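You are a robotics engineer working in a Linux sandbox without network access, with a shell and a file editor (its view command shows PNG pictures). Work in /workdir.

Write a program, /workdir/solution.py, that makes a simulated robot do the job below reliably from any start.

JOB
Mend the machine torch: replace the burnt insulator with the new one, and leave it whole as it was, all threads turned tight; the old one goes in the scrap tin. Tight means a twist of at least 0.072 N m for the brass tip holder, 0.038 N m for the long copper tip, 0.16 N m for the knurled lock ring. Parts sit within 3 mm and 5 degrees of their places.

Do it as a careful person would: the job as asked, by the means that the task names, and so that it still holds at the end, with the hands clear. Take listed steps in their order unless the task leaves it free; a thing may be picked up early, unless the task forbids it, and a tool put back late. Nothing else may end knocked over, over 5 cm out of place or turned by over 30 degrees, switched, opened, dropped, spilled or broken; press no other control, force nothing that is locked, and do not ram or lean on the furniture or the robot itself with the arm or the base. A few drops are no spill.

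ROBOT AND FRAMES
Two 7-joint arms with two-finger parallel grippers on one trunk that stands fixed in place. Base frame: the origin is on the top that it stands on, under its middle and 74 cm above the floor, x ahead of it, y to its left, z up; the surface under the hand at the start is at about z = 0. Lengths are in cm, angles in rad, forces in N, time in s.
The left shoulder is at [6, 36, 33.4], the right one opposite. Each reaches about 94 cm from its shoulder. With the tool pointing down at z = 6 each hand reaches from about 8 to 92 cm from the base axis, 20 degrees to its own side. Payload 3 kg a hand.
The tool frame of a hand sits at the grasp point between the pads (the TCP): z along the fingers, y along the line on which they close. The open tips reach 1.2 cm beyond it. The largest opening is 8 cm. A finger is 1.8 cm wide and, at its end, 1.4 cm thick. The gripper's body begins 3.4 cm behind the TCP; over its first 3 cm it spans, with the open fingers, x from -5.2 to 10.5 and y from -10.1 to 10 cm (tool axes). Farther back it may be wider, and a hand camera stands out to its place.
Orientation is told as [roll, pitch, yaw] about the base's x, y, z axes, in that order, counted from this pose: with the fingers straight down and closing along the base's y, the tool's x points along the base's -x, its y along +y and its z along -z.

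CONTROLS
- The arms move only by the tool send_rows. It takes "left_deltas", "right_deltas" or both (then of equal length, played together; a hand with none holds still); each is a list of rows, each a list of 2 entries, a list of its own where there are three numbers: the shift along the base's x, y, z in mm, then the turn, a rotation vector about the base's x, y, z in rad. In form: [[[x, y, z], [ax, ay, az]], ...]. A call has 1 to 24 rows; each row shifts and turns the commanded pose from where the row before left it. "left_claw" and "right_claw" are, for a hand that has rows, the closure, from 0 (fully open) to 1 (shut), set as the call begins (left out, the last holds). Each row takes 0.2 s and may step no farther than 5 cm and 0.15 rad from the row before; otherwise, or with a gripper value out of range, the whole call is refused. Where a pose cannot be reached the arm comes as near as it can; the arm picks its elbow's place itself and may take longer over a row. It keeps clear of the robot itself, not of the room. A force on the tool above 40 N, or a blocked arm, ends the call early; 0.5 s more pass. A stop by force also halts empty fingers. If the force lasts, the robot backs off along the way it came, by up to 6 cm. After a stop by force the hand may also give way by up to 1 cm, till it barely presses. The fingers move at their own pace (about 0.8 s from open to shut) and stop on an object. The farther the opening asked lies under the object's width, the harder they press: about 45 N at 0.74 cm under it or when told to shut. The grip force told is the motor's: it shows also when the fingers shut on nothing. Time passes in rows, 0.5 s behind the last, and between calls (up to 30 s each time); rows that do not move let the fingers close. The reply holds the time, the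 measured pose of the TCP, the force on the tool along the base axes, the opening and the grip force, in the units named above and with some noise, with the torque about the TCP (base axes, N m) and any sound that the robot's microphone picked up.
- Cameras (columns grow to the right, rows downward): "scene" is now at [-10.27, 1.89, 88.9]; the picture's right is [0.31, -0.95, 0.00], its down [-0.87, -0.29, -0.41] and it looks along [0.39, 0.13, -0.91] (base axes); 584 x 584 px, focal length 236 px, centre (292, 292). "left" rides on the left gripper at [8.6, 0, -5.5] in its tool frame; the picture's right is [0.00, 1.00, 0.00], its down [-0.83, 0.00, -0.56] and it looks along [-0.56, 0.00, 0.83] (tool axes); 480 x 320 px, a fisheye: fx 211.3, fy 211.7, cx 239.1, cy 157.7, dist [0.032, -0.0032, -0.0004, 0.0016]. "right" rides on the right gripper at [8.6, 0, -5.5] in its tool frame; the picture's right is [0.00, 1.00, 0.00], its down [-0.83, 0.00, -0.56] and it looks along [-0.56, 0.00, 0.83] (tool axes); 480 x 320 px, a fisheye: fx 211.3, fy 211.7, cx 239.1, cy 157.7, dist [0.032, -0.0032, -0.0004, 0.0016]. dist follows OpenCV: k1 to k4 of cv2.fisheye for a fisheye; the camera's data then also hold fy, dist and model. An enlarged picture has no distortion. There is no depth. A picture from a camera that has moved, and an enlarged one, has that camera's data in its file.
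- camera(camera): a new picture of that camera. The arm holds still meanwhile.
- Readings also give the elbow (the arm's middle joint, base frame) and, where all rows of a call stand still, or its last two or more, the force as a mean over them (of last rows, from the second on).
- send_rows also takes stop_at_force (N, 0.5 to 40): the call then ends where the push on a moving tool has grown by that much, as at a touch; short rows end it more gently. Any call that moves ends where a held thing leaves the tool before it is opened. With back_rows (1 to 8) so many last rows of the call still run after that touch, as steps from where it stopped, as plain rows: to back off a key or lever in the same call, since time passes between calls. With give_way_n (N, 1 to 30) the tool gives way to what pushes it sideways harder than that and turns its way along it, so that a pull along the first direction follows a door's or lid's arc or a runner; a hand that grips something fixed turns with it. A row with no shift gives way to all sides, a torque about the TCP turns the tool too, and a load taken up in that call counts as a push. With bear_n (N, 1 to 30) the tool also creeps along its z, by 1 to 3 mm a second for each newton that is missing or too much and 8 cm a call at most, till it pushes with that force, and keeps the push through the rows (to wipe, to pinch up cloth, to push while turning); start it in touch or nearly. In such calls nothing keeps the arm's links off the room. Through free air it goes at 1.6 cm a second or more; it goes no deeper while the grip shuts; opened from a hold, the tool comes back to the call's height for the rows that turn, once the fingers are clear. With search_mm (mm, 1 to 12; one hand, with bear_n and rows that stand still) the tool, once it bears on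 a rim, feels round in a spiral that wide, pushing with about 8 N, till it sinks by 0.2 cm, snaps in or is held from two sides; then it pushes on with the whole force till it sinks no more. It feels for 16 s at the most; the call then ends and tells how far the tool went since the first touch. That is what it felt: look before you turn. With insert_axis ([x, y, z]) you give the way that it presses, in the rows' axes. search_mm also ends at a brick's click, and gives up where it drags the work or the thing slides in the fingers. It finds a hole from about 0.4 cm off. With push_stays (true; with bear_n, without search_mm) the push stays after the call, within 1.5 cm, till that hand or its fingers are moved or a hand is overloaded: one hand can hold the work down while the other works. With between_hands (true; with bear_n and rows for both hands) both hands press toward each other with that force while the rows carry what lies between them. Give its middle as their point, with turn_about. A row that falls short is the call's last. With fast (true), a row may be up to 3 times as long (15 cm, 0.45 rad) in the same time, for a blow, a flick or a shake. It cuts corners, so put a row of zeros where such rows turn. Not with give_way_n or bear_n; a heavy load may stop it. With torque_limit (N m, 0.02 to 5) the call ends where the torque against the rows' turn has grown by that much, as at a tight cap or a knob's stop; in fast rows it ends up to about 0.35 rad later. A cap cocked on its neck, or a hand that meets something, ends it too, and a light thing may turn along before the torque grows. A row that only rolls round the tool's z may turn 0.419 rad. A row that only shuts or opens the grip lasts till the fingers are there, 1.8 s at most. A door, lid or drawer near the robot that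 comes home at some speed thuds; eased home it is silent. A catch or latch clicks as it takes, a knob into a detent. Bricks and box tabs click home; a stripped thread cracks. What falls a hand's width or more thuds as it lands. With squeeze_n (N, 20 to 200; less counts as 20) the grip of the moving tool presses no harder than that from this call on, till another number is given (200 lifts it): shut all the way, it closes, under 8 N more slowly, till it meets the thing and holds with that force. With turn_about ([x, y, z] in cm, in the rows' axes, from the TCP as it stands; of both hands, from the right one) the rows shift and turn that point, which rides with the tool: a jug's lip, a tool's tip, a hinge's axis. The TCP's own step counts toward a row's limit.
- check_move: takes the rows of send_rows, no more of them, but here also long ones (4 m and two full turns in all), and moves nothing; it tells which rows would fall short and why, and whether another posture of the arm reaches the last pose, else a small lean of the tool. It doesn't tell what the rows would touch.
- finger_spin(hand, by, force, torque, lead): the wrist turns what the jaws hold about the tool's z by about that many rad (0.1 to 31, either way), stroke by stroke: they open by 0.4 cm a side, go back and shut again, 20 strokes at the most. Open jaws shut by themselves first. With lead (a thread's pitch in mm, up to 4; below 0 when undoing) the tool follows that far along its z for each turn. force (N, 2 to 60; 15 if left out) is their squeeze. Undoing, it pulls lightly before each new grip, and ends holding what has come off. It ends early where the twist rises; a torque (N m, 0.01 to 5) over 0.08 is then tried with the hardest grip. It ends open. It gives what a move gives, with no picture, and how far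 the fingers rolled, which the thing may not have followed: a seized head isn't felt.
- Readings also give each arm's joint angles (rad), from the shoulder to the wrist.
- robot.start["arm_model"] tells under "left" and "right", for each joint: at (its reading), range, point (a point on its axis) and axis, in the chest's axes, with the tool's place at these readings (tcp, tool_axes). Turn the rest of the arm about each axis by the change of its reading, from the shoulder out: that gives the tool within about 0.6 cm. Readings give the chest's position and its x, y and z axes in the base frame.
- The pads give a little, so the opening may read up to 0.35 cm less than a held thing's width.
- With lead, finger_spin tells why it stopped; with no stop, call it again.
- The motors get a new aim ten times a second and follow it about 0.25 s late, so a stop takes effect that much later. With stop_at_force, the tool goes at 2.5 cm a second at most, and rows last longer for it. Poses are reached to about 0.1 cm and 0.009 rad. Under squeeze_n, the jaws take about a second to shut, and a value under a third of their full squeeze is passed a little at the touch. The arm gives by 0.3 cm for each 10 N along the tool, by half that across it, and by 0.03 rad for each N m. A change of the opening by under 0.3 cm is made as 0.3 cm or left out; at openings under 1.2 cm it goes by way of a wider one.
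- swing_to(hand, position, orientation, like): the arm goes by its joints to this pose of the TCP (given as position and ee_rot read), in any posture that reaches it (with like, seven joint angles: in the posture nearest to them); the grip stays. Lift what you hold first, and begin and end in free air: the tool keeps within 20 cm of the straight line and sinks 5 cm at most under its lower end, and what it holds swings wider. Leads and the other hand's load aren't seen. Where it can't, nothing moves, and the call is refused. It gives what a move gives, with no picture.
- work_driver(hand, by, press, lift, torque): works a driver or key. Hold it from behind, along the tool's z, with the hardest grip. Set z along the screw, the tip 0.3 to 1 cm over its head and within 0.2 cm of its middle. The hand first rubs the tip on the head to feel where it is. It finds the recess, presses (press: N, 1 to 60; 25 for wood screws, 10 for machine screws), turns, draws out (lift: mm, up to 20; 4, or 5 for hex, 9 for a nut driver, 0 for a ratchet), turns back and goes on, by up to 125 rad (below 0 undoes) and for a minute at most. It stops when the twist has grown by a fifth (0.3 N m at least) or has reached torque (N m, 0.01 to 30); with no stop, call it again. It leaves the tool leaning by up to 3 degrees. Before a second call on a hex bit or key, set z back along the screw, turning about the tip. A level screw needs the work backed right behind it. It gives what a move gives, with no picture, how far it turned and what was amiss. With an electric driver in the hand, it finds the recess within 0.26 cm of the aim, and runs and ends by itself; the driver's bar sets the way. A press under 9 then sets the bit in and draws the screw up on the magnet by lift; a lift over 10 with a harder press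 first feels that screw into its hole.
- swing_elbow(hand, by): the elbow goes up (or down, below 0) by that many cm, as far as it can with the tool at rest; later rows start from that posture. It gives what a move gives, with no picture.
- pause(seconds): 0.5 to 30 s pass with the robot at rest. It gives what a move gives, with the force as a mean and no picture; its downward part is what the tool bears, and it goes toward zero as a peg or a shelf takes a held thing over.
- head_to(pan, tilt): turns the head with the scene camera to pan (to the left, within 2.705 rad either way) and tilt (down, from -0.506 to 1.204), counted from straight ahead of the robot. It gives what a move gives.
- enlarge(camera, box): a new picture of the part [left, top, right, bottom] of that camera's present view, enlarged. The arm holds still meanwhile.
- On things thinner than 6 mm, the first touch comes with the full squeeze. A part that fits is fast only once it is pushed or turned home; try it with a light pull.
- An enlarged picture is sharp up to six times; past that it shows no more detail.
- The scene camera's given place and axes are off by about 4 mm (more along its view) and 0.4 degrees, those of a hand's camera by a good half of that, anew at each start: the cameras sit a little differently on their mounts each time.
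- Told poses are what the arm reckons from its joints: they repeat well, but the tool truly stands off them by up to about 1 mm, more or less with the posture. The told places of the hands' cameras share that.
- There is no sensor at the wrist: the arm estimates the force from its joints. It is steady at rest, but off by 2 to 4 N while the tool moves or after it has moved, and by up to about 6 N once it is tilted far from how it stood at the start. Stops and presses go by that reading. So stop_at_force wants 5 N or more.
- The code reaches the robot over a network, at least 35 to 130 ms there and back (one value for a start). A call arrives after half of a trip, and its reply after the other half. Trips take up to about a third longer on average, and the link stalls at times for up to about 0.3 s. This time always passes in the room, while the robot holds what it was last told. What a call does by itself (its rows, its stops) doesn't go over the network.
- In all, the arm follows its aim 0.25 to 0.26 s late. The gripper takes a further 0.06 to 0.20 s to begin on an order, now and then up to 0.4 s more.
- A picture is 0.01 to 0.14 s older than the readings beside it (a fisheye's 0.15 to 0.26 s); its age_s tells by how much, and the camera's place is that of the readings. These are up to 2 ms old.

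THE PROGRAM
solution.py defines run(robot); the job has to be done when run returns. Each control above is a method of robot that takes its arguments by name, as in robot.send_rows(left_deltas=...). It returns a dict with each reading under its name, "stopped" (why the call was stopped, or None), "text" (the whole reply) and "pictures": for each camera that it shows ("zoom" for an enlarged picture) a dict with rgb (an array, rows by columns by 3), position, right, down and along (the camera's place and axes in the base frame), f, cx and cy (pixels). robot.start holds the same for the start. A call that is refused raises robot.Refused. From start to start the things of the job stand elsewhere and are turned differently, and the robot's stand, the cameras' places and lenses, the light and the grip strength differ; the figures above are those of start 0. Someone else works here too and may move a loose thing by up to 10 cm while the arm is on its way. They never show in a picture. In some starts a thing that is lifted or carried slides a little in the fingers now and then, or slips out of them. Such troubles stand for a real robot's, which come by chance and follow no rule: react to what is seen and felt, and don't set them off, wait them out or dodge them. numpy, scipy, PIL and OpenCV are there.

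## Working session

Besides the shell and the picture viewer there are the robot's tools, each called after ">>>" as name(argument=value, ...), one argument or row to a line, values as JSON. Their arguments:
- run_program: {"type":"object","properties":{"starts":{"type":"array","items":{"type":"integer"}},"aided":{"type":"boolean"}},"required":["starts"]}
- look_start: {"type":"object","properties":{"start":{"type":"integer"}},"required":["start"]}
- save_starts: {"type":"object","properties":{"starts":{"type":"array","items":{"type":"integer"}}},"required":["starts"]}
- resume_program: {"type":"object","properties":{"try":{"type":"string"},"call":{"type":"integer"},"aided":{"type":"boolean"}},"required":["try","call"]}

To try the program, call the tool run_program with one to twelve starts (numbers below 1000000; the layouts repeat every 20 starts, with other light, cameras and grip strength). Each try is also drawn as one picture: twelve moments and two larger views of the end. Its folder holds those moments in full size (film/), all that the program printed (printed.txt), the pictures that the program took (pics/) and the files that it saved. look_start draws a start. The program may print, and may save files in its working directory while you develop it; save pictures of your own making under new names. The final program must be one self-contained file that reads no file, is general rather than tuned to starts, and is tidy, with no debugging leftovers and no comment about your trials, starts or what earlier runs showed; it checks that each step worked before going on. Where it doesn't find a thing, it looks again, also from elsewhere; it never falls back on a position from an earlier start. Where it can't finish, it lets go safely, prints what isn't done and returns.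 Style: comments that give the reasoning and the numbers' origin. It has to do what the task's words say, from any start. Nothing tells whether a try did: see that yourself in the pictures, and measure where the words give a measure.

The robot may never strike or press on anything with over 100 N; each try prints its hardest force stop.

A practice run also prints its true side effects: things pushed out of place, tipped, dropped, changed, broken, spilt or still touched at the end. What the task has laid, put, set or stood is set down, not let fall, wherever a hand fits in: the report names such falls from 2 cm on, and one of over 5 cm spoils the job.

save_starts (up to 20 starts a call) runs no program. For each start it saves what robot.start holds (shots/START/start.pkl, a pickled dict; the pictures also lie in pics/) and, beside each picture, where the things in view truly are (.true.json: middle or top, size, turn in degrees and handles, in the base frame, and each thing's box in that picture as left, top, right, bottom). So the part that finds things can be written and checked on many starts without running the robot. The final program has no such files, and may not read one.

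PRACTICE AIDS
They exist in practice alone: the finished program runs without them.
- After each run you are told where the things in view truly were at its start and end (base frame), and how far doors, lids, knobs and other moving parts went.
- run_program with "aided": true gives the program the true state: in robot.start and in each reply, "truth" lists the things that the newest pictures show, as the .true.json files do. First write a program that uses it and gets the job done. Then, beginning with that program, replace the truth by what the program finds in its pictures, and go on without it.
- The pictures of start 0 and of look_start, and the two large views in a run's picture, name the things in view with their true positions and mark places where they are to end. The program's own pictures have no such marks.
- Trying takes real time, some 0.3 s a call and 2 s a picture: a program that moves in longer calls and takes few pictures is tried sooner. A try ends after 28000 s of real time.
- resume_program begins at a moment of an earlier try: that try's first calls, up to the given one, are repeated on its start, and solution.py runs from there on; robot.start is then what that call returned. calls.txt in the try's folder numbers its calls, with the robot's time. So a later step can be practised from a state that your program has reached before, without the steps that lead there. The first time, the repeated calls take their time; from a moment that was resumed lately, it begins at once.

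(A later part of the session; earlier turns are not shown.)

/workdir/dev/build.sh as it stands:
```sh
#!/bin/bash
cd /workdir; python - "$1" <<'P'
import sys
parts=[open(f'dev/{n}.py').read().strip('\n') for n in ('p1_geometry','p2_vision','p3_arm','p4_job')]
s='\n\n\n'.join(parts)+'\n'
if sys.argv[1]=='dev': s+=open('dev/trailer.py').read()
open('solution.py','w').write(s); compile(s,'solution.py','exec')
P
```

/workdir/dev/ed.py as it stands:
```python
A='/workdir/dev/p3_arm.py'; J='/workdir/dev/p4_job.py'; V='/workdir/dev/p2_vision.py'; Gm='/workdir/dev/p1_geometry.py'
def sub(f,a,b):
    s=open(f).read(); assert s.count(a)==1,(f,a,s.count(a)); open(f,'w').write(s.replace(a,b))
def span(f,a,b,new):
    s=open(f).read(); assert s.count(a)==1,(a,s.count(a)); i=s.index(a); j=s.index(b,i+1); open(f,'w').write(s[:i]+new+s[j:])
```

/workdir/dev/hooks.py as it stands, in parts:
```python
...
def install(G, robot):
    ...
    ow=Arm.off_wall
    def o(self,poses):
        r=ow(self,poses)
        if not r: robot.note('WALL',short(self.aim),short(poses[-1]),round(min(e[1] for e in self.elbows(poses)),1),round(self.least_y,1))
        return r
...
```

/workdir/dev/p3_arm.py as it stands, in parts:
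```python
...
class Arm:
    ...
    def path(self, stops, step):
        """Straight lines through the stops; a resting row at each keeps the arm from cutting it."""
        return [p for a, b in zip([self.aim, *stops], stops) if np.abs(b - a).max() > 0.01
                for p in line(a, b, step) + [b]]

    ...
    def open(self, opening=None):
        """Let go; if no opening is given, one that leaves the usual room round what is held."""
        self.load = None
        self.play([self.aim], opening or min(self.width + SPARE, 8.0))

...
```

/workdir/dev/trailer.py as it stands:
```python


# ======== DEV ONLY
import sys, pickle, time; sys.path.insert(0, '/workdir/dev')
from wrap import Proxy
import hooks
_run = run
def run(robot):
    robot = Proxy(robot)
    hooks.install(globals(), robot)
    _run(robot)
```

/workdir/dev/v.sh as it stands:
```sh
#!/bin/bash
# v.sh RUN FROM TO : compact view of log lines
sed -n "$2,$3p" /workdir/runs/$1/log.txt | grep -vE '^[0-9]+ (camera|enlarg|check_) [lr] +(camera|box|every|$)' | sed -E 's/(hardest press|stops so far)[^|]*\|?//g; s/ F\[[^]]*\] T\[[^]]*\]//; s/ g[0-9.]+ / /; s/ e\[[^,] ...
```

>>> run_program(
  starts=[24,28,44,48,38,32,36,31,40,41,42,43],
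  aided=true,
)

```text
start 24: the program crashed; ended at 0 s after 1 calls; force stops 0; side effects: none; picture: runs/034_start24/film.png
truly, at the start (base frame, cm): new insulator middle [16.3, 5.0, 0.5], turned 64.0 degrees; long copper nozzle middle [32.0, 8.0, 9.8], turned -90.0 degrees; long copper tip middle [32.0, 8.0, 12.5], turned -90.0 degrees; knurled lock ring middle [32.0, 8.0, 5.4], turned -90.0 degrees; scrap tin top [26.5, 26.5, 0.4], turned -70.0 degrees; torch leaflet middle [55.2, 3.8, 13.3], turned -93.0 degrees; scrap tin middle [26.5, 26.5, 1.5], turned -70.0 degrees
truly, at the end (base frame, cm): new insulator middle [16.3, 5.0, 0.5], turned 64.0 degrees; long copper nozzle middle [32.0, 8.0, 9.8], turned -90.0 degrees; long copper tip middle [32.0, 8.0, 12.5], turned -90.0 degrees; knurled lock ring middle [32.0, 8.0, 5.4], turned -90.0 degrees; scrap tin top [26.5, 26.5, 0.4], turned -70.0 degrees; torch leaflet middle [55.2, 3.8, 13.3], turned -93.0 degrees; scrap tin middle [26.5, 26.5, 1.5], turned -70.0 degrees
Traceback (most recent call last):
  File "solution.py", line 1380, in run
    _run(robot)
    ~~~~^^^^^^^
  File "solution.py", line 1364, in run
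    setback = job.insist(step, subject)
  File "/workdir/dev/tweak.py", line 16, in ins
    r=insist(self,step,subject)
  File "/workdir/dev/hooks.py", line 19, in g
    try: r=f(*a,**k)
           ~^^^^^^^^
  File "solution.py", line 1353, in insist
    step(subject)
    ~~~~^^^^^^^^^
  File "/workdir/dev/hooks.py", line 19, in g
    try: r=f(*a,**k)
           ~^^^^^^^^
  File "solution.py", line 1219, in survey
    self.rest(left)
    ~~~~~~~~~^^^^^^
  File "solution.py", line 803, in rest
    self.travel(arm, pose(arm.base + [48, 6 * arm.sign], 38, 0.0))
    ~~~~~~~~~~~^^^^^^^^^^^^^^^^^^^^^^^^^^^^^^^^^^^^^^^^^^^^^^^^^^^
  File "solution.py", line 799, in travel
    arm.follow(arm.path(stops, 3.0 if arm.load else 4.0))
    ~~~~~~~~~~^^^^^^^^^^^^^^^^^^^^^^^^^^^^^^^^^^^^^^^^^^^
  File "solution.py", line 609, in follow
    if not self.play(poses, opening):
           ~~~~~~~~~^^^^^^^^^^^^^^^^
  File "/workdir/dev/tweak.py", line 33, in pl
    return play(self,poses,opening,**o)
  File "/workdir/dev/hooks.py", line 39, in pl
    E=np.array(list(self.elbows(poses))); r=play(self,poses,*a,**k)
                                            ~~~~^^^^^^^^^^^^^^^^^^^
  File "solution.py", line 581, in play
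    if not self.off_wall(batch, 1.0):  # a way that was just good as planned still passes
           ~~~~~~~~~~~~~^^^^^^^^^^^^
TypeError: install.<locals>.o() takes 2 positional arguments but 3 were given

start 28: the program crashed; ended at 0 s after 1 calls; force stops 0; side effects: none; picture: runs/034_start28/film.png
truly, at the start (base frame, cm): new insulator middle [33.6, -18.9, 0.5], turned 87.0 degrees; long copper nozzle middle [32.0, 8.0, 9.8], turned -90.0 degrees; long copper tip middle [32.0, 8.0, 12.5], turned -90.0 degrees; knurled lock ring middle [32.0, 8.0, 5.4], turned -90.0 degrees; scrap tin top [36.0, 23.0, 0.4], turned -121.0 degrees; torch leaflet middle [62.1, 13.0, 13.3], turned -102.0 degrees; mug middle [66.0, 56.0, 4.8], turned 50.0 degrees
truly, at the end (base frame, cm): new insulator middle [33.6, -18.9, 0.5], turned 87.0 degrees; long copper nozzle middle [32.0, 8.0, 9.8], turned -90.0 degrees; long copper tip middle [32.0, 8.0, 12.5], turned -90.0 degrees; knurled lock ring middle [32.0, 8.0, 5.4], turned -90.0 degrees; scrap tin top [36.0, 23.0, 0.4], turned -121.0 degrees; torch leaflet middle [62.1, 13.0, 13.3], turned -102.0 degrees; mug middle [66.0, 56.0, 4.8], turned 50.0 degrees
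Traceback (most recent call last):
  File "solution.py", line 1380, in run
    _run(robot)
    ~~~~^^^^^^^
  File "solution.py", line 1364, in run
    setback = job.insist(step, subject)
  File "/workdir/dev/tweak.py", line 16, in ins
    r=insist(self,step,subject)
  File "/workdir/dev/hooks.py", line 19, in g
    try: r=f(*a,**k)
           ~^^^^^^^^
  File "solution.py", line 1353, in insist
    step(subject)
    ~~~~^^^^^^^^^
  File "/workdir/dev/hooks.py", line 19, in g
    try: r=f(*a,**k)
           ~^^^^^^^^
  File "solution.py", line 1219, in survey
    self.rest(left)
    ~~~~~~~~~^^^^^^
  File "solution.py", line 803, in rest
    self.travel(arm, pose(arm.base + [48, 6 * arm.sign], 38, 0.0))
    ~~~~~~~~~~~^^^^^^^^^^^^^^^^^^^^^^^^^^^^^^^^^^^^^^^^^^^^^^^^^^^
  File "solution.py", line 799, in travel
    arm.follow(arm.path(stops, 3.0 if arm.load else 4.0))
    ~~~~~~~~~~^^^^^^^^^^^^^^^^^^^^^^^^^^^^^^^^^^^^^^^^^^^
  File "solution.py", line 609, in follow
    if not self.play(poses, opening):
           ~~~~~~~~~^^^^^^^^^^^^^^^^
  File "/workdir/dev/tweak.py", line 33, in pl
    return play(self,poses,opening,**o)
  File "/workdir/dev/hooks.py", line 39, in pl
    E=np.array(list(self.elbows(poses))); r=play(self,poses,*a,**k)
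                                            ~~~~^^^^^^^^^^^^^^^^^^^
  File "solution.py", line 581, in play
    if not self.off_wall(batch, 1.0):  # a way that was just good as planned still passes
           ~~~~~~~~~~~~~^^^^^^^^^^^^
TypeError: install.<locals>.o() takes 2 positional arguments but 3 were given

start 44: the program crashed; ended at 0 s after 1 calls; force stops 0; side effects: none; picture: runs/034_start44/film.png
truly, at the start (base frame, cm): new insulator middle [16.3, 5.0, 0.5], turned 64.0 degrees; long copper nozzle middle [32.0, 8.0, 9.8], turned -90.0 degrees; long copper tip middle [32.0, 8.0, 12.5], turned -90.0 degrees; knurled lock ring middle [32.0, 8.0, 5.4], turned -90.0 degrees; scrap tin top [26.5, 26.5, 0.4], turned -70.0 degrees; torch leaflet middle [55.2, 3.8, 13.3], turned -93.0 degrees; scrap tin middle [26.5, 26.5, 1.5], turned -70.0 degrees; mug middle [66.0, 56.0, 4.8], turned 50.0 degrees
truly, at the end (base frame, cm): new insulator middle [16.3, 5.0, 0.5], turned 64.0 degrees; long copper nozzle middle [32.0, 8.0, 9.8], turned -90.0 degrees; long copper tip middle [32.0, 8.0, 12.5], turned -90.0 degrees; knurled lock ring middle [32.0, 8.0, 5.4], turned -90.0 degrees; scrap tin top [26.5, 26.5, 0.4], turned -70.0 degrees; torch leaflet middle [55.2, 3.8, 13.3], turned -93.0 degrees; scrap tin middle [26.5, 26.5, 1.5], turned -70.0 degrees; mug middle [66.0, 56.0, 4.8], turned 50.0 degrees
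Traceback (most recent call last):
  File "solution.py", line 1380, in run
    _run(robot)
    ~~~~^^^^^^^
  File "solution.py", line 1364, in run
    setback = job.insist(step, subject)
  File "/workdir/dev/tweak.py", line 16, in ins
    r=insist(self,step,subject)
  File "/workdir/dev/hooks.py", line 19, in g
    try: r=f(*a,**k)
           ~^^^^^^^^
  File "solution.py", line 1353, in insist
    step(subject)
    ~~~~^^^^^^^^^
  File "/workdir/dev/hooks.py", line 19, in g
    try: r=f(*a,**k)
           ~^^^^^^^^
  File "solution.py", line 1219, in survey
    self.rest(left)
    ~~~~~~~~~^^^^^^
  File "solution.py", line 803, in rest
    self.travel(arm, pose(arm.base + [48, 6 * arm.sign], 38, 0.0))
    ~~~~~~~~~~~^^^^^^^^^^^^^^^^^^^^^^^^^^^^^^^^^^^^^^^^^^^^^^^^^^^
  File "solution.py", line 799, in travel
    arm.follow(arm.path(stops, 3.0 if arm.load else 4.0))
    ~~~~~~~~~~^^^^^^^^^^^^^^^^^^^^^^^^^^^^^^^^^^^^^^^^^^^
  File "solution.py", line 609, in follow
    if not self.play(poses, opening):
           ~~~~~~~~~^^^^^^^^^^^^^^^^
  File "/workdir/dev/tweak.py", line 33, in pl
    return play(self,poses,opening,**o)
  File "/workdir/dev/hooks.py", line 39, in pl
    E=np.array(list(self.elbows(poses))); r=play(self,poses,*a,**k)
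                                            ~~~~^^^^^^^^^^^^^^^^^^^
  File "solution.py", line 581, in play
    if not self.off_wall(batch, 1.0):  # a way that was just good as planned still passes
           ~~~~~~~~~~~~~^^^^^^^^^^^^
TypeError: install.<locals>.o() takes 2 positional arguments but 3 were given

start 48: the program crashed; ended at 0 s after 1 calls; force stops 0; side effects: none; picture: runs/034_start48/film.png
truly, at the start (base frame, cm): new insulator middle [33.6, -18.9, 0.5], turned 87.0 degrees; long copper nozzle middle [32.0, 8.0, 9.8], turned -90.0 degrees; long copper tip middle [32.0, 8.0, 12.5], turned -90.0 degrees; knurled lock ring middle [32.0, 8.0, 5.4], turned -90.0 degrees; scrap tin top [36.0, 23.0, 0.4], turned -121.0 degrees; torch leaflet middle [62.1, 13.0, 13.3], turned -102.0 degrees; scrap tin middle [36.0, 23.0, 1.5], turned -121.0 degrees; mug middle [66.0, 56.0, 4.8], turned 50.0 degrees
truly, at the end (base frame, cm): new insulator middle [33.6, -18.9, 0.5], turned 87.0 degrees; long copper nozzle middle [32.0, 8.0, 9.8], turned -90.0 degrees; long copper tip middle [32.0, 8.0, 12.5], turned -90.0 degrees; knurled lock ring middle [32.0, 8.0, 5.4], turned -90.0 degrees; scrap tin top [36.0, 23.0, 0.4], turned -121.0 degrees; torch leaflet middle [62.1, 13.0, 13.3], turned -102.0 degrees; scrap tin middle [36.0, 23.0, 1.5], turned -121.0 degrees; mug middle [66.0, 56.0, 4.8], turned 50.0 degrees
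Traceback (most recent call last):
  File "solution.py", line 1380, in run
    _run(robot)
    ~~~~^^^^^^^
  File "solution.py", line 1364, in run
    setback = job.insist(step, subject)
  File "/workdir/dev/tweak.py", line 16, in ins
    r=insist(self,step,subject)
  File "/workdir/dev/hooks.py", line 19, in g
    try: r=f(*a,**k)
           ~^^^^^^^^
  File "solution.py", line 1353, in insist
    step(subject)
    ~~~~^^^^^^^^^
  File "/workdir/dev/hooks.py", line 19, in g
    try: r=f(*a,**k)
           ~^^^^^^^^
  File "solution.py", line 1219, in survey
    self.rest(left)
    ~~~~~~~~~^^^^^^
  File "solution.py", line 803, in rest
    self.travel(arm, pose(arm.base + [48, 6 * arm.sign], 38, 0.0))
    ~~~~~~~~~~~^^^^^^^^^^^^^^^^^^^^^^^^^^^^^^^^^^^^^^^^^^^^^^^^^^^
  File "solution.py", line 799, in travel
    arm.follow(arm.path(stops, 3.0 if arm.load else 4.0))
    ~~~~~~~~~~^^^^^^^^^^^^^^^^^^^^^^^^^^^^^^^^^^^^^^^^^^^
  File "solution.py", line 609, in follow
    if not self.play(poses, opening):
           ~~~~~~~~~^^^^^^^^^^^^^^^^
  File "/workdir/dev/tweak.py", line 33, in pl
    return play(self,poses,opening,**o)
  File "/workdir/dev/hooks.py", line 39, in pl
    E=np.array(list(self.elbows(poses))); r=play(self,poses,*a,**k)
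                                            ~~~~^^^^^^^^^^^^^^^^^^^
  File "solution.py", line 581, in play
    if not self.off_wall(batch, 1.0):  # a way that was just good as planned still passes
           ~~~~~~~~~~~~~^^^^^^^^^^^^
TypeError: install.<locals>.o() takes 2 positional arguments but 3 were given

start 38: the program crashed; ended at 0 s after 1 calls; force stops 0; side effects: none; picture: runs/034_start38/film.png
truly, at the start (base frame, cm): new insulator middle [22.4, -12.4, 0.5], turned 76.0 degrees; long copper nozzle middle [27.0, 3.0, 9.8], turned -90.0 degrees; long copper tip middle [27.0, 3.0, 12.5], turned -90.0 degrees; knurled lock ring middle [27.0, 3.0, 5.4], turned -90.0 degrees; scrap tin top [25.4, 32.1, 0.4], turned -53.0 degrees; torch leaflet middle [53.9, -10.0, 13.3], turned -75.0 degrees; mug middle [61.0, 51.0, 4.8], turned 50.0 degrees; scrap tin middle [25.4, 32.1, 1.5], turned -53.0 degrees
truly, at the end (base frame, cm): new insulator middle [22.4, -12.4, 0.5], turned 76.0 degrees; long copper nozzle middle [27.0, 3.0, 9.8], turned -90.0 degrees; long copper tip middle [27.0, 3.0, 12.5], turned -90.0 degrees; knurled lock ring middle [27.0, 3.0, 5.4], turned -90.0 degrees; scrap tin top [25.4, 32.1, 0.4], turned -53.0 degrees; torch leaflet middle [53.9, -10.0, 13.3], turned -75.0 degrees; mug middle [61.0, 51.0, 4.8], turned 50.0 degrees; scrap tin middle [25.4, 32.1, 1.5], turned -53.0 degrees
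Traceback (most recent call last):
  File "solution.py", line 1380, in run
    _run(robot)
    ~~~~^^^^^^^
  File "solution.py", line 1364, in run
    setback = job.insist(step, subject)
  File "/workdir/dev/tweak.py", line 16, in ins
    r=insist(self,step,subject)
  File "/workdir/dev/hooks.py", line 19, in g
    try: r=f(*a,**k)
           ~^^^^^^^^
  File "solution.py", line 1353, in insist
    step(subject)
    ~~~~^^^^^^^^^
  File "/workdir/dev/hooks.py", line 19, in g
    try: r=f(*a,**k)
           ~^^^^^^^^
  File "solution.py", line 1219, in survey
    self.rest(left)
    ~~~~~~~~~^^^^^^
  File "solution.py", line 803, in rest
    self.travel(arm, pose(arm.base + [48, 6 * arm.sign], 38, 0.0))
    ~~~~~~~~~~~^^^^^^^^^^^^^^^^^^^^^^^^^^^^^^^^^^^^^^^^^^^^^^^^^^^
  File "solution.py", line 799, in travel
    arm.follow(arm.path(stops, 3.0 if arm.load else 4.0))
    ~~~~~~~~~~^^^^^^^^^^^^^^^^^^^^^^^^^^^^^^^^^^^^^^^^^^^
  File "solution.py", line 609, in follow
    if not self.play(poses, opening):
           ~~~~~~~~~^^^^^^^^^^^^^^^^
  File "/workdir/dev/tweak.py", line 33, in pl
    return play(self,poses,opening,**o)
  File "/workdir/dev/hooks.py", line 39, in pl
    E=np.array(list(self.elbows(poses))); r=play(self,poses,*a,**k)
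                                            ~~~~^^^^^^^^^^^^^^^^^^^
  File "solution.py", line 581, in play
    if not self.off_wall(batch, 1.0):  # a way that was just good as planned still passes
           ~~~~~~~~~~~~~^^^^^^^^^^^^
TypeError: install.<locals>.o() takes 2 positional arguments but 3 were given

start 32: the program crashed; ended at 0 s after 1 calls; force stops 0; side effects: none; picture: runs/034_start32/film.png
truly, at the start (base frame, cm): new insulator middle [31.3, -15.4, 0.5], turned -176.0 degrees; long copper nozzle middle [27.0, -2.0, 9.8], turned -90.0 degrees; long copper tip middle [27.0, -2.0, 12.5], turned -90.0 degrees; knurled lock ring middle [27.0, -2.0, 5.4], turned -90.0 degrees; scrap tin top [28.6, 17.0, 0.4], turned -57.0 degrees; torch leaflet middle [55.3, -11.2, 13.3], turned -106.0 degrees; mug middle [61.0, 46.0, 4.8], turned 50.0 degrees; scrap tin middle [28.6, 17.0, 1.5], turned -57.0 degrees
truly, at the end (base frame, cm): new insulator middle [31.3, -15.4, 0.5], turned -176.0 degrees; long copper nozzle middle [27.0, -2.0, 9.8], turned -90.0 degrees; long copper tip middle [27.0, -2.0, 12.5], turned -90.0 degrees; knurled lock ring middle [27.0, -2.0, 5.4], turned -90.0 degrees; scrap tin top [28.6, 17.0, 0.4], turned -57.0 degrees; torch leaflet middle [55.3, -11.2, 13.3], turned -106.0 degrees; mug middle [61.0, 46.0, 4.8], turned 50.0 degrees; scrap tin middle [28.6, 17.0, 1.5], turned -57.0 degrees
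Traceback (most recent call last):
  File "solution.py", line 1380, in run
    _run(robot)
    ~~~~^^^^^^^
  File "solution.py", line 1364, in run
    setback = job.insist(step, subject)
  File "/workdir/dev/tweak.py", line 16, in ins
    r=insist(self,step,subject)
  File "/workdir/dev/hooks.py", line 19, in g
    try: r=f(*a,**k)
           ~^^^^^^^^
  File "solution.py", line 1353, in insist
    step(subject)
    ~~~~^^^^^^^^^
  File "/workdir/dev/hooks.py", line 19, in g
    try: r=f(*a,**k)
           ~^^^^^^^^
  File "solution.py", line 1219, in survey
    self.rest(left)
    ~~~~~~~~~^^^^^^
  File "solution.py", line 803, in rest
    self.travel(arm, pose(arm.base + [48, 6 * arm.sign], 38, 0.0))
    ~~~~~~~~~~~^^^^^^^^^^^^^^^^^^^^^^^^^^^^^^^^^^^^^^^^^^^^^^^^^^^
  File "solution.py", line 799, in travel
    arm.follow(arm.path(stops, 3.0 if arm.load else 4.0))
    ~~~~~~~~~~^^^^^^^^^^^^^^^^^^^^^^^^^^^^^^^^^^^^^^^^^^^
  File "solution.py", line 609, in follow
    if not self.play(poses, opening):
           ~~~~~~~~~^^^^^^^^^^^^^^^^
  File "/workdir/dev/tweak.py", line 33, in pl
    return play(self,poses,opening,**o)
  File "/workdir/dev/hooks.py", line 39, in pl
    E=np.array(list(self.elbows(poses))); r=play(self,poses,*a,**k)
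                                            ~~~~^^^^^^^^^^^^^^^^^^^
  File "solution.py", line 581, in play
    if not self.off_wall(batch, 1.0):  # a way that was just good as planned still passes
           ~~~~~~~~~~~~~^^^^^^^^^^^^
TypeError: install.<locals>.o() takes 2 positional arguments but 3 were given

start 36: the program crashed; ended at 0 s after 1 calls; force stops 0; side effects: none; picture: runs/034_start36/film.png
truly, at the start (base frame, cm): new insulator middle [25.2, -22.7, 0.5], turned -105.0 degrees; long copper nozzle middle [32.0, -12.0, 9.8], turned -90.0 degrees; long copper tip middle [32.0, -12.0, 12.5], turned -90.0 degrees; knurled lock ring middle [32.0, -12.0, 5.4], turned -90.0 degrees; scrap tin top [21.8, 13.0, 0.4], turned -90.0 degrees; torch leaflet middle [51.7, -4.0, 13.3], turned -90.0 degrees
truly, at the end (base frame, cm): new insulator middle [25.2, -22.7, 0.5], turned -105.0 degrees; long copper nozzle middle [32.0, -12.0, 9.8], turned -90.0 degrees; long copper tip middle [32.0, -12.0, 12.5], turned -90.0 degrees; knurled lock ring middle [32.0, -12.0, 5.4], turned -90.0 degrees; scrap tin top [21.8, 13.0, 0.4], turned -90.0 degrees; torch leaflet middle [51.7, -4.0, 13.3], turned -90.0 degrees
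Traceback (most recent call last):
  File "solution.py", line 1380, in run
    _run(robot)
    ~~~~^^^^^^^
  File "solution.py", line 1364, in run
    setback = job.insist(step, subject)
  File "/workdir/dev/tweak.py", line 16, in ins
    r=insist(self,step,subject)
  File "/workdir/dev/hooks.py", line 19, in g
    try: r=f(*a,**k)
           ~^^^^^^^^
  File "solution.py", line 1353, in insist
    step(subject)
    ~~~~^^^^^^^^^
  File "/workdir/dev/hooks.py", line 19, in g
    try: r=f(*a,**k)
           ~^^^^^^^^
  File "solution.py", line 1219, in survey
    self.rest(left)
    ~~~~~~~~~^^^^^^
  File "solution.py", line 803, in rest
    self.travel(arm, pose(arm.base + [48, 6 * arm.sign], 38, 0.0))
    ~~~~~~~~~~~^^^^^^^^^^^^^^^^^^^^^^^^^^^^^^^^^^^^^^^^^^^^^^^^^^^
  File "solution.py", line 799, in travel
    arm.follow(arm.path(stops, 3.0 if arm.load else 4.0))
    ~~~~~~~~~~^^^^^^^^^^^^^^^^^^^^^^^^^^^^^^^^^^^^^^^^^^^
  File "solution.py", line 609, in follow
    if not self.play(poses, opening):
           ~~~~~~~~~^^^^^^^^^^^^^^^^
  File "/workdir/dev/tweak.py", line 33, in pl
    return play(self,poses,opening,**o)
  File "/workdir/dev/hooks.py", line 39, in pl
    E=np.array(list(self.elbows(poses))); r=play(self,poses,*a,**k)
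                                            ~~~~^^^^^^^^^^^^^^^^^^^
  File "solution.py", line 581, in play
    if not self.off_wall(batch, 1.0):  # a way that was just good as planned still passes
           ~~~~~~~~~~~~~^^^^^^^^^^^^
TypeError: install.<locals>.o() takes 2 positional arguments but 3 were given

start 31: the program crashed; ended at 0 s after 1 calls; force stops 0; side effects: none; picture: runs/034_start31/film.png
truly, at the start (base frame, cm): new insulator middle [29.8, -18.3, 0.5], turned -86.0 degrees; long copper nozzle middle [32.0, -2.0, 9.8], turned -90.0 degrees; long copper tip middle [32.0, -2.0, 12.5], turned -90.0 degrees; knurled lock ring middle [32.0, -2.0, 5.4], turned -90.0 degrees; scrap tin top [22.0, 12.1, 0.4], turned -126.0 degrees; mug middle [66.0, 46.0, 4.8], turned 50.0 degrees; torch leaflet middle [59.6, -3.8, 13.3], turned -108.0 degrees
truly, at the end (base frame, cm): new insulator middle [29.8, -18.3, 0.5], turned -86.0 degrees; long copper nozzle middle [32.0, -2.0, 9.8], turned -90.0 degrees; long copper tip middle [32.0, -2.0, 12.5], turned -90.0 degrees; knurled lock ring middle [32.0, -2.0, 5.4], turned -90.0 degrees; scrap tin top [22.0, 12.1, 0.4], turned -126.0 degrees; mug middle [66.0, 46.0, 4.8], turned 50.0 degrees; torch leaflet middle [59.6, -3.8, 13.3], turned -108.0 degrees
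Traceback (most recent call last):
  File "solution.py", line 1380, in run
    _run(robot)
    ~~~~^^^^^^^
  File "solution.py", line 1364, in run
    setback = job.insist(step, subject)
  File "/workdir/dev/tweak.py", line 16, in ins
    r=insist(self,step,subject)
  File "/workdir/dev/hooks.py", line 19, in g
    try: r=f(*a,**k)
           ~^^^^^^^^
  File "solution.py", line 1353, in insist
    step(subject)
    ~~~~^^^^^^^^^
  File "/workdir/dev/hooks.py", line 19, in g
    try: r=f(*a,**k)
           ~^^^^^^^^
  File "solution.py", line 1219, in survey
    self.rest(left)
    ~~~~~~~~~^^^^^^
  File "solution.py", line 803, in rest
    self.travel(arm, pose(arm.base + [48, 6 * arm.sign], 38, 0.0))
    ~~~~~~~~~~~^^^^^^^^^^^^^^^^^^^^^^^^^^^^^^^^^^^^^^^^^^^^^^^^^^^
  File "solution.py", line 799, in travel
    arm.follow(arm.path(stops, 3.0 if arm.load else 4.0))
    ~~~~~~~~~~^^^^^^^^^^^^^^^^^^^^^^^^^^^^^^^^^^^^^^^^^^^
  File "solution.py", line 609, in follow
    if not self.play(poses, opening):
           ~~~~~~~~~^^^^^^^^^^^^^^^^
  File "/workdir/dev/tweak.py", line 33, in pl
    return play(self,poses,opening,**o)
  File "/workdir/dev/hooks.py", line 39, in pl
    E=np.array(list(self.elbows(poses))); r=play(self,poses,*a,**k)
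                                            ~~~~^^^^^^^^^^^^^^^^^^^
  File "solution.py", line 581, in play
    if not self.off_wall(batch, 1.0):  # a way that was just good as planned still passes
           ~~~~~~~~~~~~~^^^^^^^^^^^^
TypeError: install.<locals>.o() takes 2 positional arguments but 3 were given

start 40: the program crashed; ended at 0 s after 1 calls; force stops 0; side effects: none; picture: runs/034_start40/film.png
truly, at the start (base frame, cm): new insulator middle [19.9, -12.7, 0.5], turned 115.0 degrees; long copper nozzle middle [32.0, -2.0, 9.8], turned -90.0 degrees; long copper tip middle [32.0, -2.0, 12.5], turned -90.0 degrees; knurled lock ring middle [32.0, -2.0, 5.4], turned -90.0 degrees; scrap tin top [37.6, 26.0, 0.4], turned -59.0 degrees; torch leaflet middle [52.7, -10.3, 13.3], turned -73.0 degrees; scrap tin middle [37.6, 26.0, 1.5], turned -59.0 degrees; mug middle [66.0, 46.0, 4.8], turned 50.0 degrees
truly, at the end (base frame, cm): new insulator middle [19.9, -12.7, 0.5], turned 115.0 degrees; long copper nozzle middle [32.0, -2.0, 9.8], turned -90.0 degrees; long copper tip middle [32.0, -2.0, 12.5], turned -90.0 degrees; knurled lock ring middle [32.0, -2.0, 5.4], turned -90.0 degrees; scrap tin top [37.6, 26.0, 0.4], turned -59.0 degrees; torch leaflet middle [52.7, -10.3, 13.3], turned -73.0 degrees; scrap tin middle [37.6, 26.0, 1.5], turned -59.0 degrees; mug middle [66.0, 46.0, 4.8], turned 50.0 degrees
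Traceback (most recent call last):
  File "solution.py", line 1380, in run
    _run(robot)
    ~~~~^^^^^^^
  File "solution.py", line 1364, in run
    setback = job.insist(step, subject)
  File "/workdir/dev/tweak.py", line 16, in ins
    r=insist(self,step,subject)
  File "/workdir/dev/hooks.py", line 19, in g
    try: r=f(*a,**k)
           ~^^^^^^^^
  File "solution.py", line 1353, in insist
    step(subject)
    ~~~~^^^^^^^^^
  File "/workdir/dev/hooks.py", line 19, in g
    try: r=f(*a,**k)
           ~^^^^^^^^
  File "solution.py", line 1219, in survey
    self.rest(left)
    ~~~~~~~~~^^^^^^
  File "solution.py", line 803, in rest
    self.travel(arm, pose(arm.base + [48, 6 * arm.sign], 38, 0.0))
    ~~~~~~~~~~~^^^^^^^^^^^^^^^^^^^^^^^^^^^^^^^^^^^^^^^^^^^^^^^^^^^
  File "solution.py", line 799, in travel
    arm.follow(arm.path(stops, 3.0 if arm.load else 4.0))
    ~~~~~~~~~~^^^^^^^^^^^^^^^^^^^^^^^^^^^^^^^^^^^^^^^^^^^
  File "solution.py", line 609, in follow
    if not self.play(poses, opening):
           ~~~~~~~~~^^^^^^^^^^^^^^^^
  File "/workdir/dev/tweak.py", line 33, in pl
    return play(self,poses,opening,**o)
  File "/workdir/dev/hooks.py", line 39, in pl
    E=np.array(list(self.elbows(poses))); r=play(self,poses,*a,**k)
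                                            ~~~~^^^^^^^^^^^^^^^^^^^
  File "solution.py", line 581, in play
    if not self.off_wall(batch, 1.0):  # a way that was just good as planned still passes
           ~~~~~~~~~~~~~^^^^^^^^^^^^
TypeError: install.<locals>.o() takes 2 positional arguments but 3 were given

start 41: the program crashed; ended at 0 s after 1 calls; force stops 0; side effects: none; picture: runs/034_start41/film.png
truly, at the start (base frame, cm): new insulator middle [40.5, -11.5, 0.5], turned 62.0 degrees; long copper nozzle middle [32.0, -12.0, 9.8], turned -90.0 degrees; long copper tip middle [32.0, -12.0, 12.5], turned -90.0 degrees; knurled lock ring middle [32.0, -12.0, 5.4], turned -90.0 degrees; scrap tin top [44.1, 7.6, 0.4], turned -56.0 degrees; torch leaflet middle [56.8, -24.0, 13.3], turned -96.0 degrees; scrap tin middle [44.1, 7.6, 1.5], turned -56.0 degrees; mug middle [66.0, 36.0, 4.8], turned 50.0 degrees
truly, at the end (base frame, cm): new insulator middle [40.5, -11.5, 0.5], turned 62.0 degrees; long copper nozzle middle [32.0, -12.0, 9.8], turned -90.0 degrees; long copper tip middle [32.0, -12.0, 12.5], turned -90.0 degrees; knurled lock ring middle [32.0, -12.0, 5.4], turned -90.0 degrees; scrap tin top [44.1, 7.6, 0.4], turned -56.0 degrees; torch leaflet middle [56.8, -24.0, 13.3], turned -96.0 degrees; scrap tin middle [44.1, 7.6, 1.5], turned -56.0 degrees; mug middle [66.0, 36.0, 4.8], turned 50.0 degrees
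Traceback (most recent call last):
  File "solution.py", line 1380, in run
    _run(robot)
    ~~~~^^^^^^^
  File "solution.py", line 1364, in run
    setback = job.insist(step, subject)
  File "/workdir/dev/tweak.py", line 16, in ins
    r=insist(self,step,subject)
  File "/workdir/dev/hooks.py", line 19, in g
    try: r=f(*a,**k)
           ~^^^^^^^^
  File "solution.py", line 1353, in insist
    step(subject)
    ~~~~^^^^^^^^^
  File "/workdir/dev/hooks.py", line 19, in g
    try: r=f(*a,**k)
           ~^^^^^^^^
  File "solution.py", line 1219, in survey
    self.rest(left)
    ~~~~~~~~~^^^^^^
  File "solution.py", line 803, in rest
    self.travel(arm, pose(arm.base + [48, 6 * arm.sign], 38, 0.0))
    ~~~~~~~~~~~^^^^^^^^^^^^^^^^^^^^^^^^^^^^^^^^^^^^^^^^^^^^^^^^^^^
  File "solution.py", line 799, in travel
    arm.follow(arm.path(stops, 3.0 if arm.load else 4.0))
    ~~~~~~~~~~^^^^^^^^^^^^^^^^^^^^^^^^^^^^^^^^^^^^^^^^^^^
  File "solution.py", line 609, in follow
    if not self.play(poses, opening):
           ~~~~~~~~~^^^^^^^^^^^^^^^^
  File "/workdir/dev/tweak.py", line 33, in pl
    return play(self,poses,opening,**o)
  File "/workdir/dev/hooks.py", line 39, in pl
    E=np.array(list(self.elbows(poses))); r=play(self,poses,*a,**k)
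                                            ~~~~^^^^^^^^^^^^^^^^^^^
  File "solution.py", line 581, in play
    if not self.off_wall(batch, 1.0):  # a way that was just good as planned still passes
           ~~~~~~~~~~~~~^^^^^^^^^^^^
TypeError: install.<locals>.o() takes 2 positional arguments but 3 were given

start 42: the program crashed; ended at 0 s after 1 calls; force stops 0; side effects: none; picture: runs/034_start42/film.png
truly, at the start (base frame, cm): new insulator middle [11.0, -12.4, 0.5], turned 93.0 degrees; long copper nozzle middle [27.0, -7.0, 9.8], turned -90.0 degrees; long copper tip middle [27.0, -7.0, 12.5], turned -90.0 degrees; knurled lock ring middle [27.0, -7.0, 5.4], turned -90.0 degrees; scrap tin top [31.2, 7.7, 0.4], turned -104.0 degrees; torch leaflet middle [55.0, -14.9, 13.3], turned -79.0 degrees; mug middle [61.0, 41.0, 4.8], turned 50.0 degrees
truly, at the end (base frame, cm): new insulator middle [11.0, -12.4, 0.5], turned 93.0 degrees; long copper nozzle middle [27.0, -7.0, 9.8], turned -90.0 degrees; long copper tip middle [27.0, -7.0, 12.5], turned -90.0 degrees; knurled lock ring middle [27.0, -7.0, 5.4], turned -90.0 degrees; scrap tin top [31.2, 7.7, 0.4], turned -104.0 degrees; torch leaflet middle [55.0, -14.9, 13.3], turned -79.0 degrees; mug middle [61.0, 41.0, 4.8], turned 50.0 degrees
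Traceback (most recent call last):
  File "solution.py", line 1380, in run
    _run(robot)
    ~~~~^^^^^^^
  File "solution.py", line 1364, in run
    setback = job.insist(step, subject)
  File "/workdir/dev/tweak.py", line 16, in ins
    r=insist(self,step,subject)
  File "/workdir/dev/hooks.py", line 19, in g
    try: r=f(*a,**k)
           ~^^^^^^^^
  File "solution.py", line 1353, in insist
    step(subject)
    ~~~~^^^^^^^^^
  File "/workdir/dev/hooks.py", line 19, in g
    try: r=f(*a,**k)
           ~^^^^^^^^
  File "solution.py", line 1219, in survey
    self.rest(left)
    ~~~~~~~~~^^^^^^
  File "solution.py", line 803, in rest
    self.travel(arm, pose(arm.base + [48, 6 * arm.sign], 38, 0.0))
    ~~~~~~~~~~~^^^^^^^^^^^^^^^^^^^^^^^^^^^^^^^^^^^^^^^^^^^^^^^^^^^
  File "solution.py", line 799, in travel
    arm.follow(arm.path(stops, 3.0 if arm.load else 4.0))
    ~~~~~~~~~~^^^^^^^^^^^^^^^^^^^^^^^^^^^^^^^^^^^^^^^^^^^
  File "solution.py", line 609, in follow
    if not self.play(poses, opening):
           ~~~~~~~~~^^^^^^^^^^^^^^^^
  File "/workdir/dev/tweak.py", line 33, in pl
    return play(self,poses,opening,**o)
  File "/workdir/dev/hooks.py", line 39, in pl
    E=np.array(list(self.elbows(poses))); r=play(self,poses,*a,**k)
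                                            ~~~~^^^^^^^^^^^^^^^^^^^
  File "solution.py", line 581, in play
    if not self.off_wall(batch, 1.0):  # a way that was just good as planned still passes
           ~~~~~~~~~~~~~^^^^^^^^^^^^
TypeError: install.<locals>.o() takes 2 positional arguments but 3 were given

start 43: the program crashed; ended at 0 s after 1 calls; force stops 0; side effects: none; picture: runs/034_start43/film.png
truly, at the start (base frame, cm): new insulator middle [37.3, -1.1, 0.5], turned 19.0 degrees; long copper nozzle middle [32.0, -12.0, 9.8], turned -90.0 degrees; long copper tip middle [32.0, -12.0, 12.5], turned -90.0 degrees; knurled lock ring middle [32.0, -12.0, 5.4], turned -90.0 degrees; scrap tin top [25.8, 12.4, 0.4], turned -96.0 degrees; torch leaflet middle [56.1, -7.7, 13.3], turned -100.0 degrees; mug middle [66.0, 36.0, 4.8], turned 50.0 degrees
truly, at the end (base frame, cm): new insulator middle [37.3, -1.1, 0.5], turned 19.0 degrees; long copper nozzle middle [32.0, -12.0, 9.8], turned -90.0 degrees; long copper tip middle [32.0, -12.0, 12.5], turned -90.0 degrees; knurled lock ring middle [32.0, -12.0, 5.4], turned -90.0 degrees; scrap tin top [25.8, 12.4, 0.4], turned -96.0 degrees; torch leaflet middle [56.1, -7.7, 13.3], turned -100.0 degrees; mug middle [66.0, 36.0, 4.8], turned 50.0 degrees
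Traceback (most recent call last):
  File "solution.py", line 1380, in run
    _run(robot)
    ~~~~^^^^^^^
  File "solution.py", line 1364, in run
    setback = job.insist(step, subject)
  File "/workdir/dev/tweak.py", line 16, in ins
    r=insist(self,step,subject)
  File "/workdir/dev/hooks.py", line 19, in g
    try: r=f(*a,**k)
           ~^^^^^^^^
  File "solution.py", line 1353, in insist
    step(subject)
    ~~~~^^^^^^^^^
  File "/workdir/dev/hooks.py", line 19, in g
    try: r=f(*a,**k)
           ~^^^^^^^^
  File "solution.py", line 1219, in survey
    self.rest(left)
    ~~~~~~~~~^^^^^^
  File "solution.py", line 803, in rest
    self.travel(arm, pose(arm.base + [48, 6 * arm.sign], 38, 0.0))
    ~~~~~~~~~~~^^^^^^^^^^^^^^^^^^^^^^^^^^^^^^^^^^^^^^^^^^^^^^^^^^^
  File "solution.py", line 799, in travel
    arm.follow(arm.path(stops, 3.0 if arm.load else 4.0))
    ~~~~~~~~~~^^^^^^^^^^^^^^^^^^^^^^^^^^^^^^^^^^^^^^^^^^^
  File "solution.py", line 609, in follow
    if not self.play(poses, opening):
           ~~~~~~~~~^^^^^^^^^^^^^^^^
  File "/workdir/dev/tweak.py", line 33, in pl
    return play(self,poses,opening,**o)
  File "/workdir/dev/hooks.py", line 39, in pl
    E=np.array(list(self.elbows(poses))); r=play(self,poses,*a,**k)
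                                            ~~~~^^^^^^^^^^^^^^^^^^^
  File "solution.py", line 581, in play
    if not self.off_wall(batch, 1.0):  # a way that was just good as planned still passes
           ~~~~~~~~~~~~~^^^^^^^^^^^^
TypeError: install.<locals>.o() takes 2 positional arguments but 3 were given
```

```bash
cd /workdir && python - <<'P'
import sys; sys.path.insert(0,'dev')
from ed import *
sub('dev/hooks.py','''    def o(self,poses):
        r=ow(self,poses)''','''    def o(self,poses,*a):
        r=ow(self,poses,*a)''')
sub('dev/trailer.py','''    _run(robot)
''','''    try: _run(robot)
    except Exception as e:
        import traceback; open('crash.txt','w').write(traceback.format_exc()); print('CRASH',repr(e)[:100])
''')
P
dev/build.sh dev
```

```text
(no output)
```

>>> run_program(
  starts=[44],
  aided=true,
)

```text
start 44: the program ran to its end; ended at 1737 s after 1210 calls; force stops 0; side effects: tr burnt was dropped, not set down; picture: runs/035_start44/film.png
truly, at the start (base frame, cm): new insulator middle [16.3, 5.0, 0.5], turned 64.0 degrees; long copper nozzle middle [32.0, 8.0, 9.8], turned -90.0 degrees; long copper tip middle [32.0, 8.0, 12.5], turned -90.0 degrees; knurled lock ring middle [32.0, 8.0, 5.4], turned -90.0 degrees; scrap tin top [26.5, 26.5, 0.4], turned -70.0 degrees; torch leaflet middle [55.2, 3.8, 13.3], turned -93.0 degrees; scrap tin middle [26.5, 26.5, 1.5], turned -70.0 degrees; mug middle [66.0, 56.0, 4.8], turned 50.0 degrees
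truly, at the end (base frame, cm): new insulator middle [32.0, 8.0, 7.5], turned -105.0 degrees; gas diffuser middle [32.0, 8.0, 8.8], turned 179.0 degrees; long copper nozzle middle [26.7, -5.2, 4.4], turned -61.0 degrees; brass tip holder middle [32.0, 8.0, 10.7], turned 116.0 degrees; long copper tip middle [32.0, 8.0, 12.5], turned 116.0 degrees; knurled lock ring middle [12.0, -6.5, 1.9], turned 7.0 degrees; burnt insulator middle [26.6, 26.3, 0.9], turned -99.0 degrees; scrap tin top [26.5, 26.5, 0.4], turned -70.0 degrees; mug middle [66.0, 56.0, 4.8], turned 50.0 degrees
Stopped, as the fingers do not find the nozzle. Not done: fit the nozzle, tighten the lock ring, clear the hands.
```

```bash
cd /workdir && for f in runs/0{19,2[0-68],30}*/log.txt; do grep -HnE 'left the tool|slipped out' $f | head -1 | cut -d: -f1,2; done; for s in 45 55; do n=$(grep -nE 'left the tool|slipped out' runs/026_start$s/log.txt | head -1 | cut -d: -f1); echo == $s; W=230 dev/v.sh 026_start$s $((n-4)) $((n+1)); done
```

```text
runs/019_start5/log.txt:66
runs/026_start45/log.txt:372
runs/026_start55/log.txt:415
runs/028_start62/log.txt:318
runs/028_start70/log.txt:358
== 45
284 l t562.3 p[35.98,-24.2,1.4] (-0.002 -0.272) w3.52 E[19,10,48] Q[1.1,0.8,0.0,1.7,-0.0,0.6,0.9] 
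285 l t563.7 p[35.98,-24.2,1.39] (-0.002 -0.272) w1.89 E[19,10,48] Q[1.1,0.8,0.0,1.7,-0.0,0.6,0.9] squeeze_n=22 new[36.0,-24.1,0.5] y146 t0
286 l t565.1 p[35.93,-24.16,4.37] (-0.002 -0.272) w1.89 E[19,11,50] Q[1.1,0.8,0.0,1.7,-0.0,0.7,0.9] new[36.0,-24.1,3.5] y146 t0
288 l t567.1 p[35.16,-22.59,15.03] (-0.004 -0.355) w1.34 E[17,15,56] Q[1.1,0.5,0.0,1.8,-0.0,0.8,0.8] heard: thud|STOP6:the held thing left the tool; 
# !! put_on Lost 
== 55
319 l t593.6 p[28.94,-20.93,1.47] (0.003 0.438) w1.76 E[6,8,50] Q[1.7,0.8,-0.5,1.9,0.7,0.6,1.2] squeeze_n=22 hol[29.0,-20.9,1.1] y-110 t0
320 l t595.2 p[28.97,-20.92,4.47] (0.003 0.438) w1.76 E[5,9,51] Q[1.8,0.8,-0.6,1.9,0.7,0.7,1.2] hol[29.0,-20.9,4.1] y-110 t0
# stroke_ends tip holder -> [-4.06,0.13]
322 l t596.7 p[29.01,-20.9,14.3] (0.0 0.438) w0.0 E[4,13,56] Q[1.9,0.6,-0.7,2.0,0.5,0.8,1.3] STOP4:the held thing left the tool; 
# !! put_on Lost 
```

```bash
cd /workdir && for s in 62 70; do n=$(grep -nE 'left the tool|slipped out' runs/028_start$s/log.txt | head -1 | cut -d: -f1); echo == $s; W=230 dev/v.sh 028_start$s $((n-5)) $((n+2)); done; n=$(grep -n 'SLIP nozzle' runs/035_start44/log.txt | tail -1 | cut -d: -f1); grep -n 'SLIP nozzle' runs/035_start44/log.txt; tail -n +$n runs/035_start44/log.txt | grep -oE '^# (>> (pick|park|move|search).*|!! put.*)|(noz|ring)\[[^]]*\] y[-0-9]* t[0-9]*' | head -50 | cut -c1-80 | tr '\n' ';'
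```

```text
== 62
239 l t489.4 p[11.02,-12.49,1.39] (0.002 1.546) w3.53 E[13,14,57] Q[1.2,0.5,0.2,2.4,-0.4,0.3,-3.0] 
240 l t492.6 p[11.06,-12.48,1.41] (0.0 3.119) w3.53 E[11,14,57] Q[1.3,0.5,0.1,2.4,-0.2,0.3,-1.5] 
241 l t494.3 p[11.07,-12.48,1.4] (0.0 3.119) w1.88 E[11,14,57] Q[1.3,0.5,0.1,2.4,-0.2,0.3,-1.5] squeeze_n=22 new[11.0,-12.5,0.5] y93 t0
242 l t495.7 p[11.06,-12.43,4.43] (0.0 3.119) w1.88 E[11,16,59] Q[1.3,0.4,0.2,2.4,-0.2,0.3,-1.5] new[11.0,-12.4,3.6] y93 t0
244 l t498.8 p[18.45,-9.91,14.99] (-0.004 -2.222) w0.78 E[10,25,64] Q[1.1,0.1,0.2,2.5,-0.0,0.6,-0.9] heard: thud|STOP12:the held thing left the tool; 
245 l t499.6 p[18.46,-9.91,14.99] (-0.004 -2.22) w0.0 E[10,25,64] Q[1.1,0.1,0.2,2.5,-0.0,0.6,-0.9] squeeze_n=22 new[17.0,-10.4,0.5] y168 t0
# !! put_on Setback the new insulator has slipped out of the fingers
== 70
263 l t536.3 p[41.08,15.93,1.37] (0.0 -0.518) w3.55 E[20,22,59] Q[0.8,0.4,-0.2,2.6,0.6,0.1,-0.4] new[41.1,15.9,0.5] y-68 t0
264 l t539.5 p[41.11,15.93,1.36] (0.0 1.051) w3.55 E[18,18,58] Q[1.2,0.5,-0.5,2.6,1.0,0.3,0.9] 
265 l t541.1 p[41.1,15.94,1.43] (0.0 1.051) w1.87 E[17,18,58] Q[1.2,0.5,-0.5,2.6,1.0,0.3,0.9] squeeze_n=22 new[41.1,15.9,0.6] y-68 t0
266 l t542.5 p[41.09,15.88,4.41] (0.0 1.051) w1.87 E[16,20,60] Q[1.3,0.4,-0.6,2.6,0.8,0.3,1.0] new[41.1,15.8,3.6] y-68 t0
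268 l t543.8 p[41.09,15.91,9.38] (0.002 1.051) w0.0 E[13,25,63] Q[1.6,0.2,-0.9,2.7,0.5,0.4,1.2] STOP2:the held thing left the tool; 
269 l t544.6 p[41.1,15.91,9.37] (0.002 1.051) w0.0 E[13,25,63] Q[1.6,0.2,-0.9,2.7,0.5,0.4,1.2] squeeze_n=22 
# !! put_on Setback the new insulator has slipped out of the fingers
793:# SLIP nozzle [30.3  3.7 27.   1.3  0. ]
noz[30.9,-15.6,1.5] y-163 t89;ring[30.0,-12.5,1.9] y-172 t90;# !! put_on Setback the nozzle has slipped out of the fingers;# >> search nozzle;# >> move nozzle r;# >> pick l nozzle ([30.89,-15.24,1.64,-4.4,-0.52]) None;noz[31.0,-15.6,1.5] y-163 t89;ring[30.0,-12.4,1.9] y-172 t90;noz[31.0,-15.5,4.6] y-163 t89;ring[30.0,-12.3,4.3] y-171 t85;noz[30.9,-15.6,17.5] y-163 t89;ring[30.0,-12.4,17.2] y-170 t85;# >> park l r ((0.00,1.17)) 4.20;ring[30.0,-12.4,17.2] y-171 t85;noz[27.4,-6.1,12.1] y6 t175;ring[12.0,-6.5,1.9] y7 t90;noz[27.0,-5.0,10.5] y27 t174;noz[26.9,-5.0,4.5] y27 t174;noz[26.6,-4.4,4.4] y27 t178;noz[26.7,-4.5,4.4] y27 t180;# >> search nozzle;# >> pick r nozzle L[26.9,-4.5,5.9,0.2,0.0];noz[26.8,-4.5,4.4] y29 t180;noz[26.8,-4.5,7.4] y29 t180;noz[32.0,7.9,25.3] y-13 t180;noz[32.0,7.9,16.2] y-13 t180;noz[32.0,7.9,16.2] y-13 t179;noz[32.0,7.9,16.7] y-13 t179;noz[32.1,7.9,16.8] y-13 t179;noz[32.1,7.9,16.2] y-13 t178;noz[32.1,7.9,16.2] y-13 t177;noz[32.0,7.8,16.7] y-13 t177;noz[31.8,7.9,16.8] y-13 t178;noz[31.8,7.9,16.2] y-13 t177;noz[31.9,7.9,16.2] y-13 t177;noz[31.8,7.9,16.7] y-13 t177;noz[31.9,7.8,16.7] y-13 t178;noz[31.8,7.8,16.2] y-13 t178;noz[31.9,7.8,16.2] y-13 t179;noz[31.9,7.8,16.7] y-13 t179;noz[32.0,7.9,16.7] y-13 t178;noz[32.0,7.9,16.2] y-13 t177;noz[32.0,7.9,16.2] y-13 t176;noz[32.0,7.9,16.7] y-13 t176;noz[31.9,7.8,16.8] y-13 t177;noz[31.9,7.8,16.2] y-13 t178;noz[31.9,7.8,16.7] y-13 t178;noz[31.9,7.8,16.8] y-13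 t178;noz[31.9,7.8,16.2] y-13 t178;noz[32.0,7.8,16.2] y-13 t178;
```

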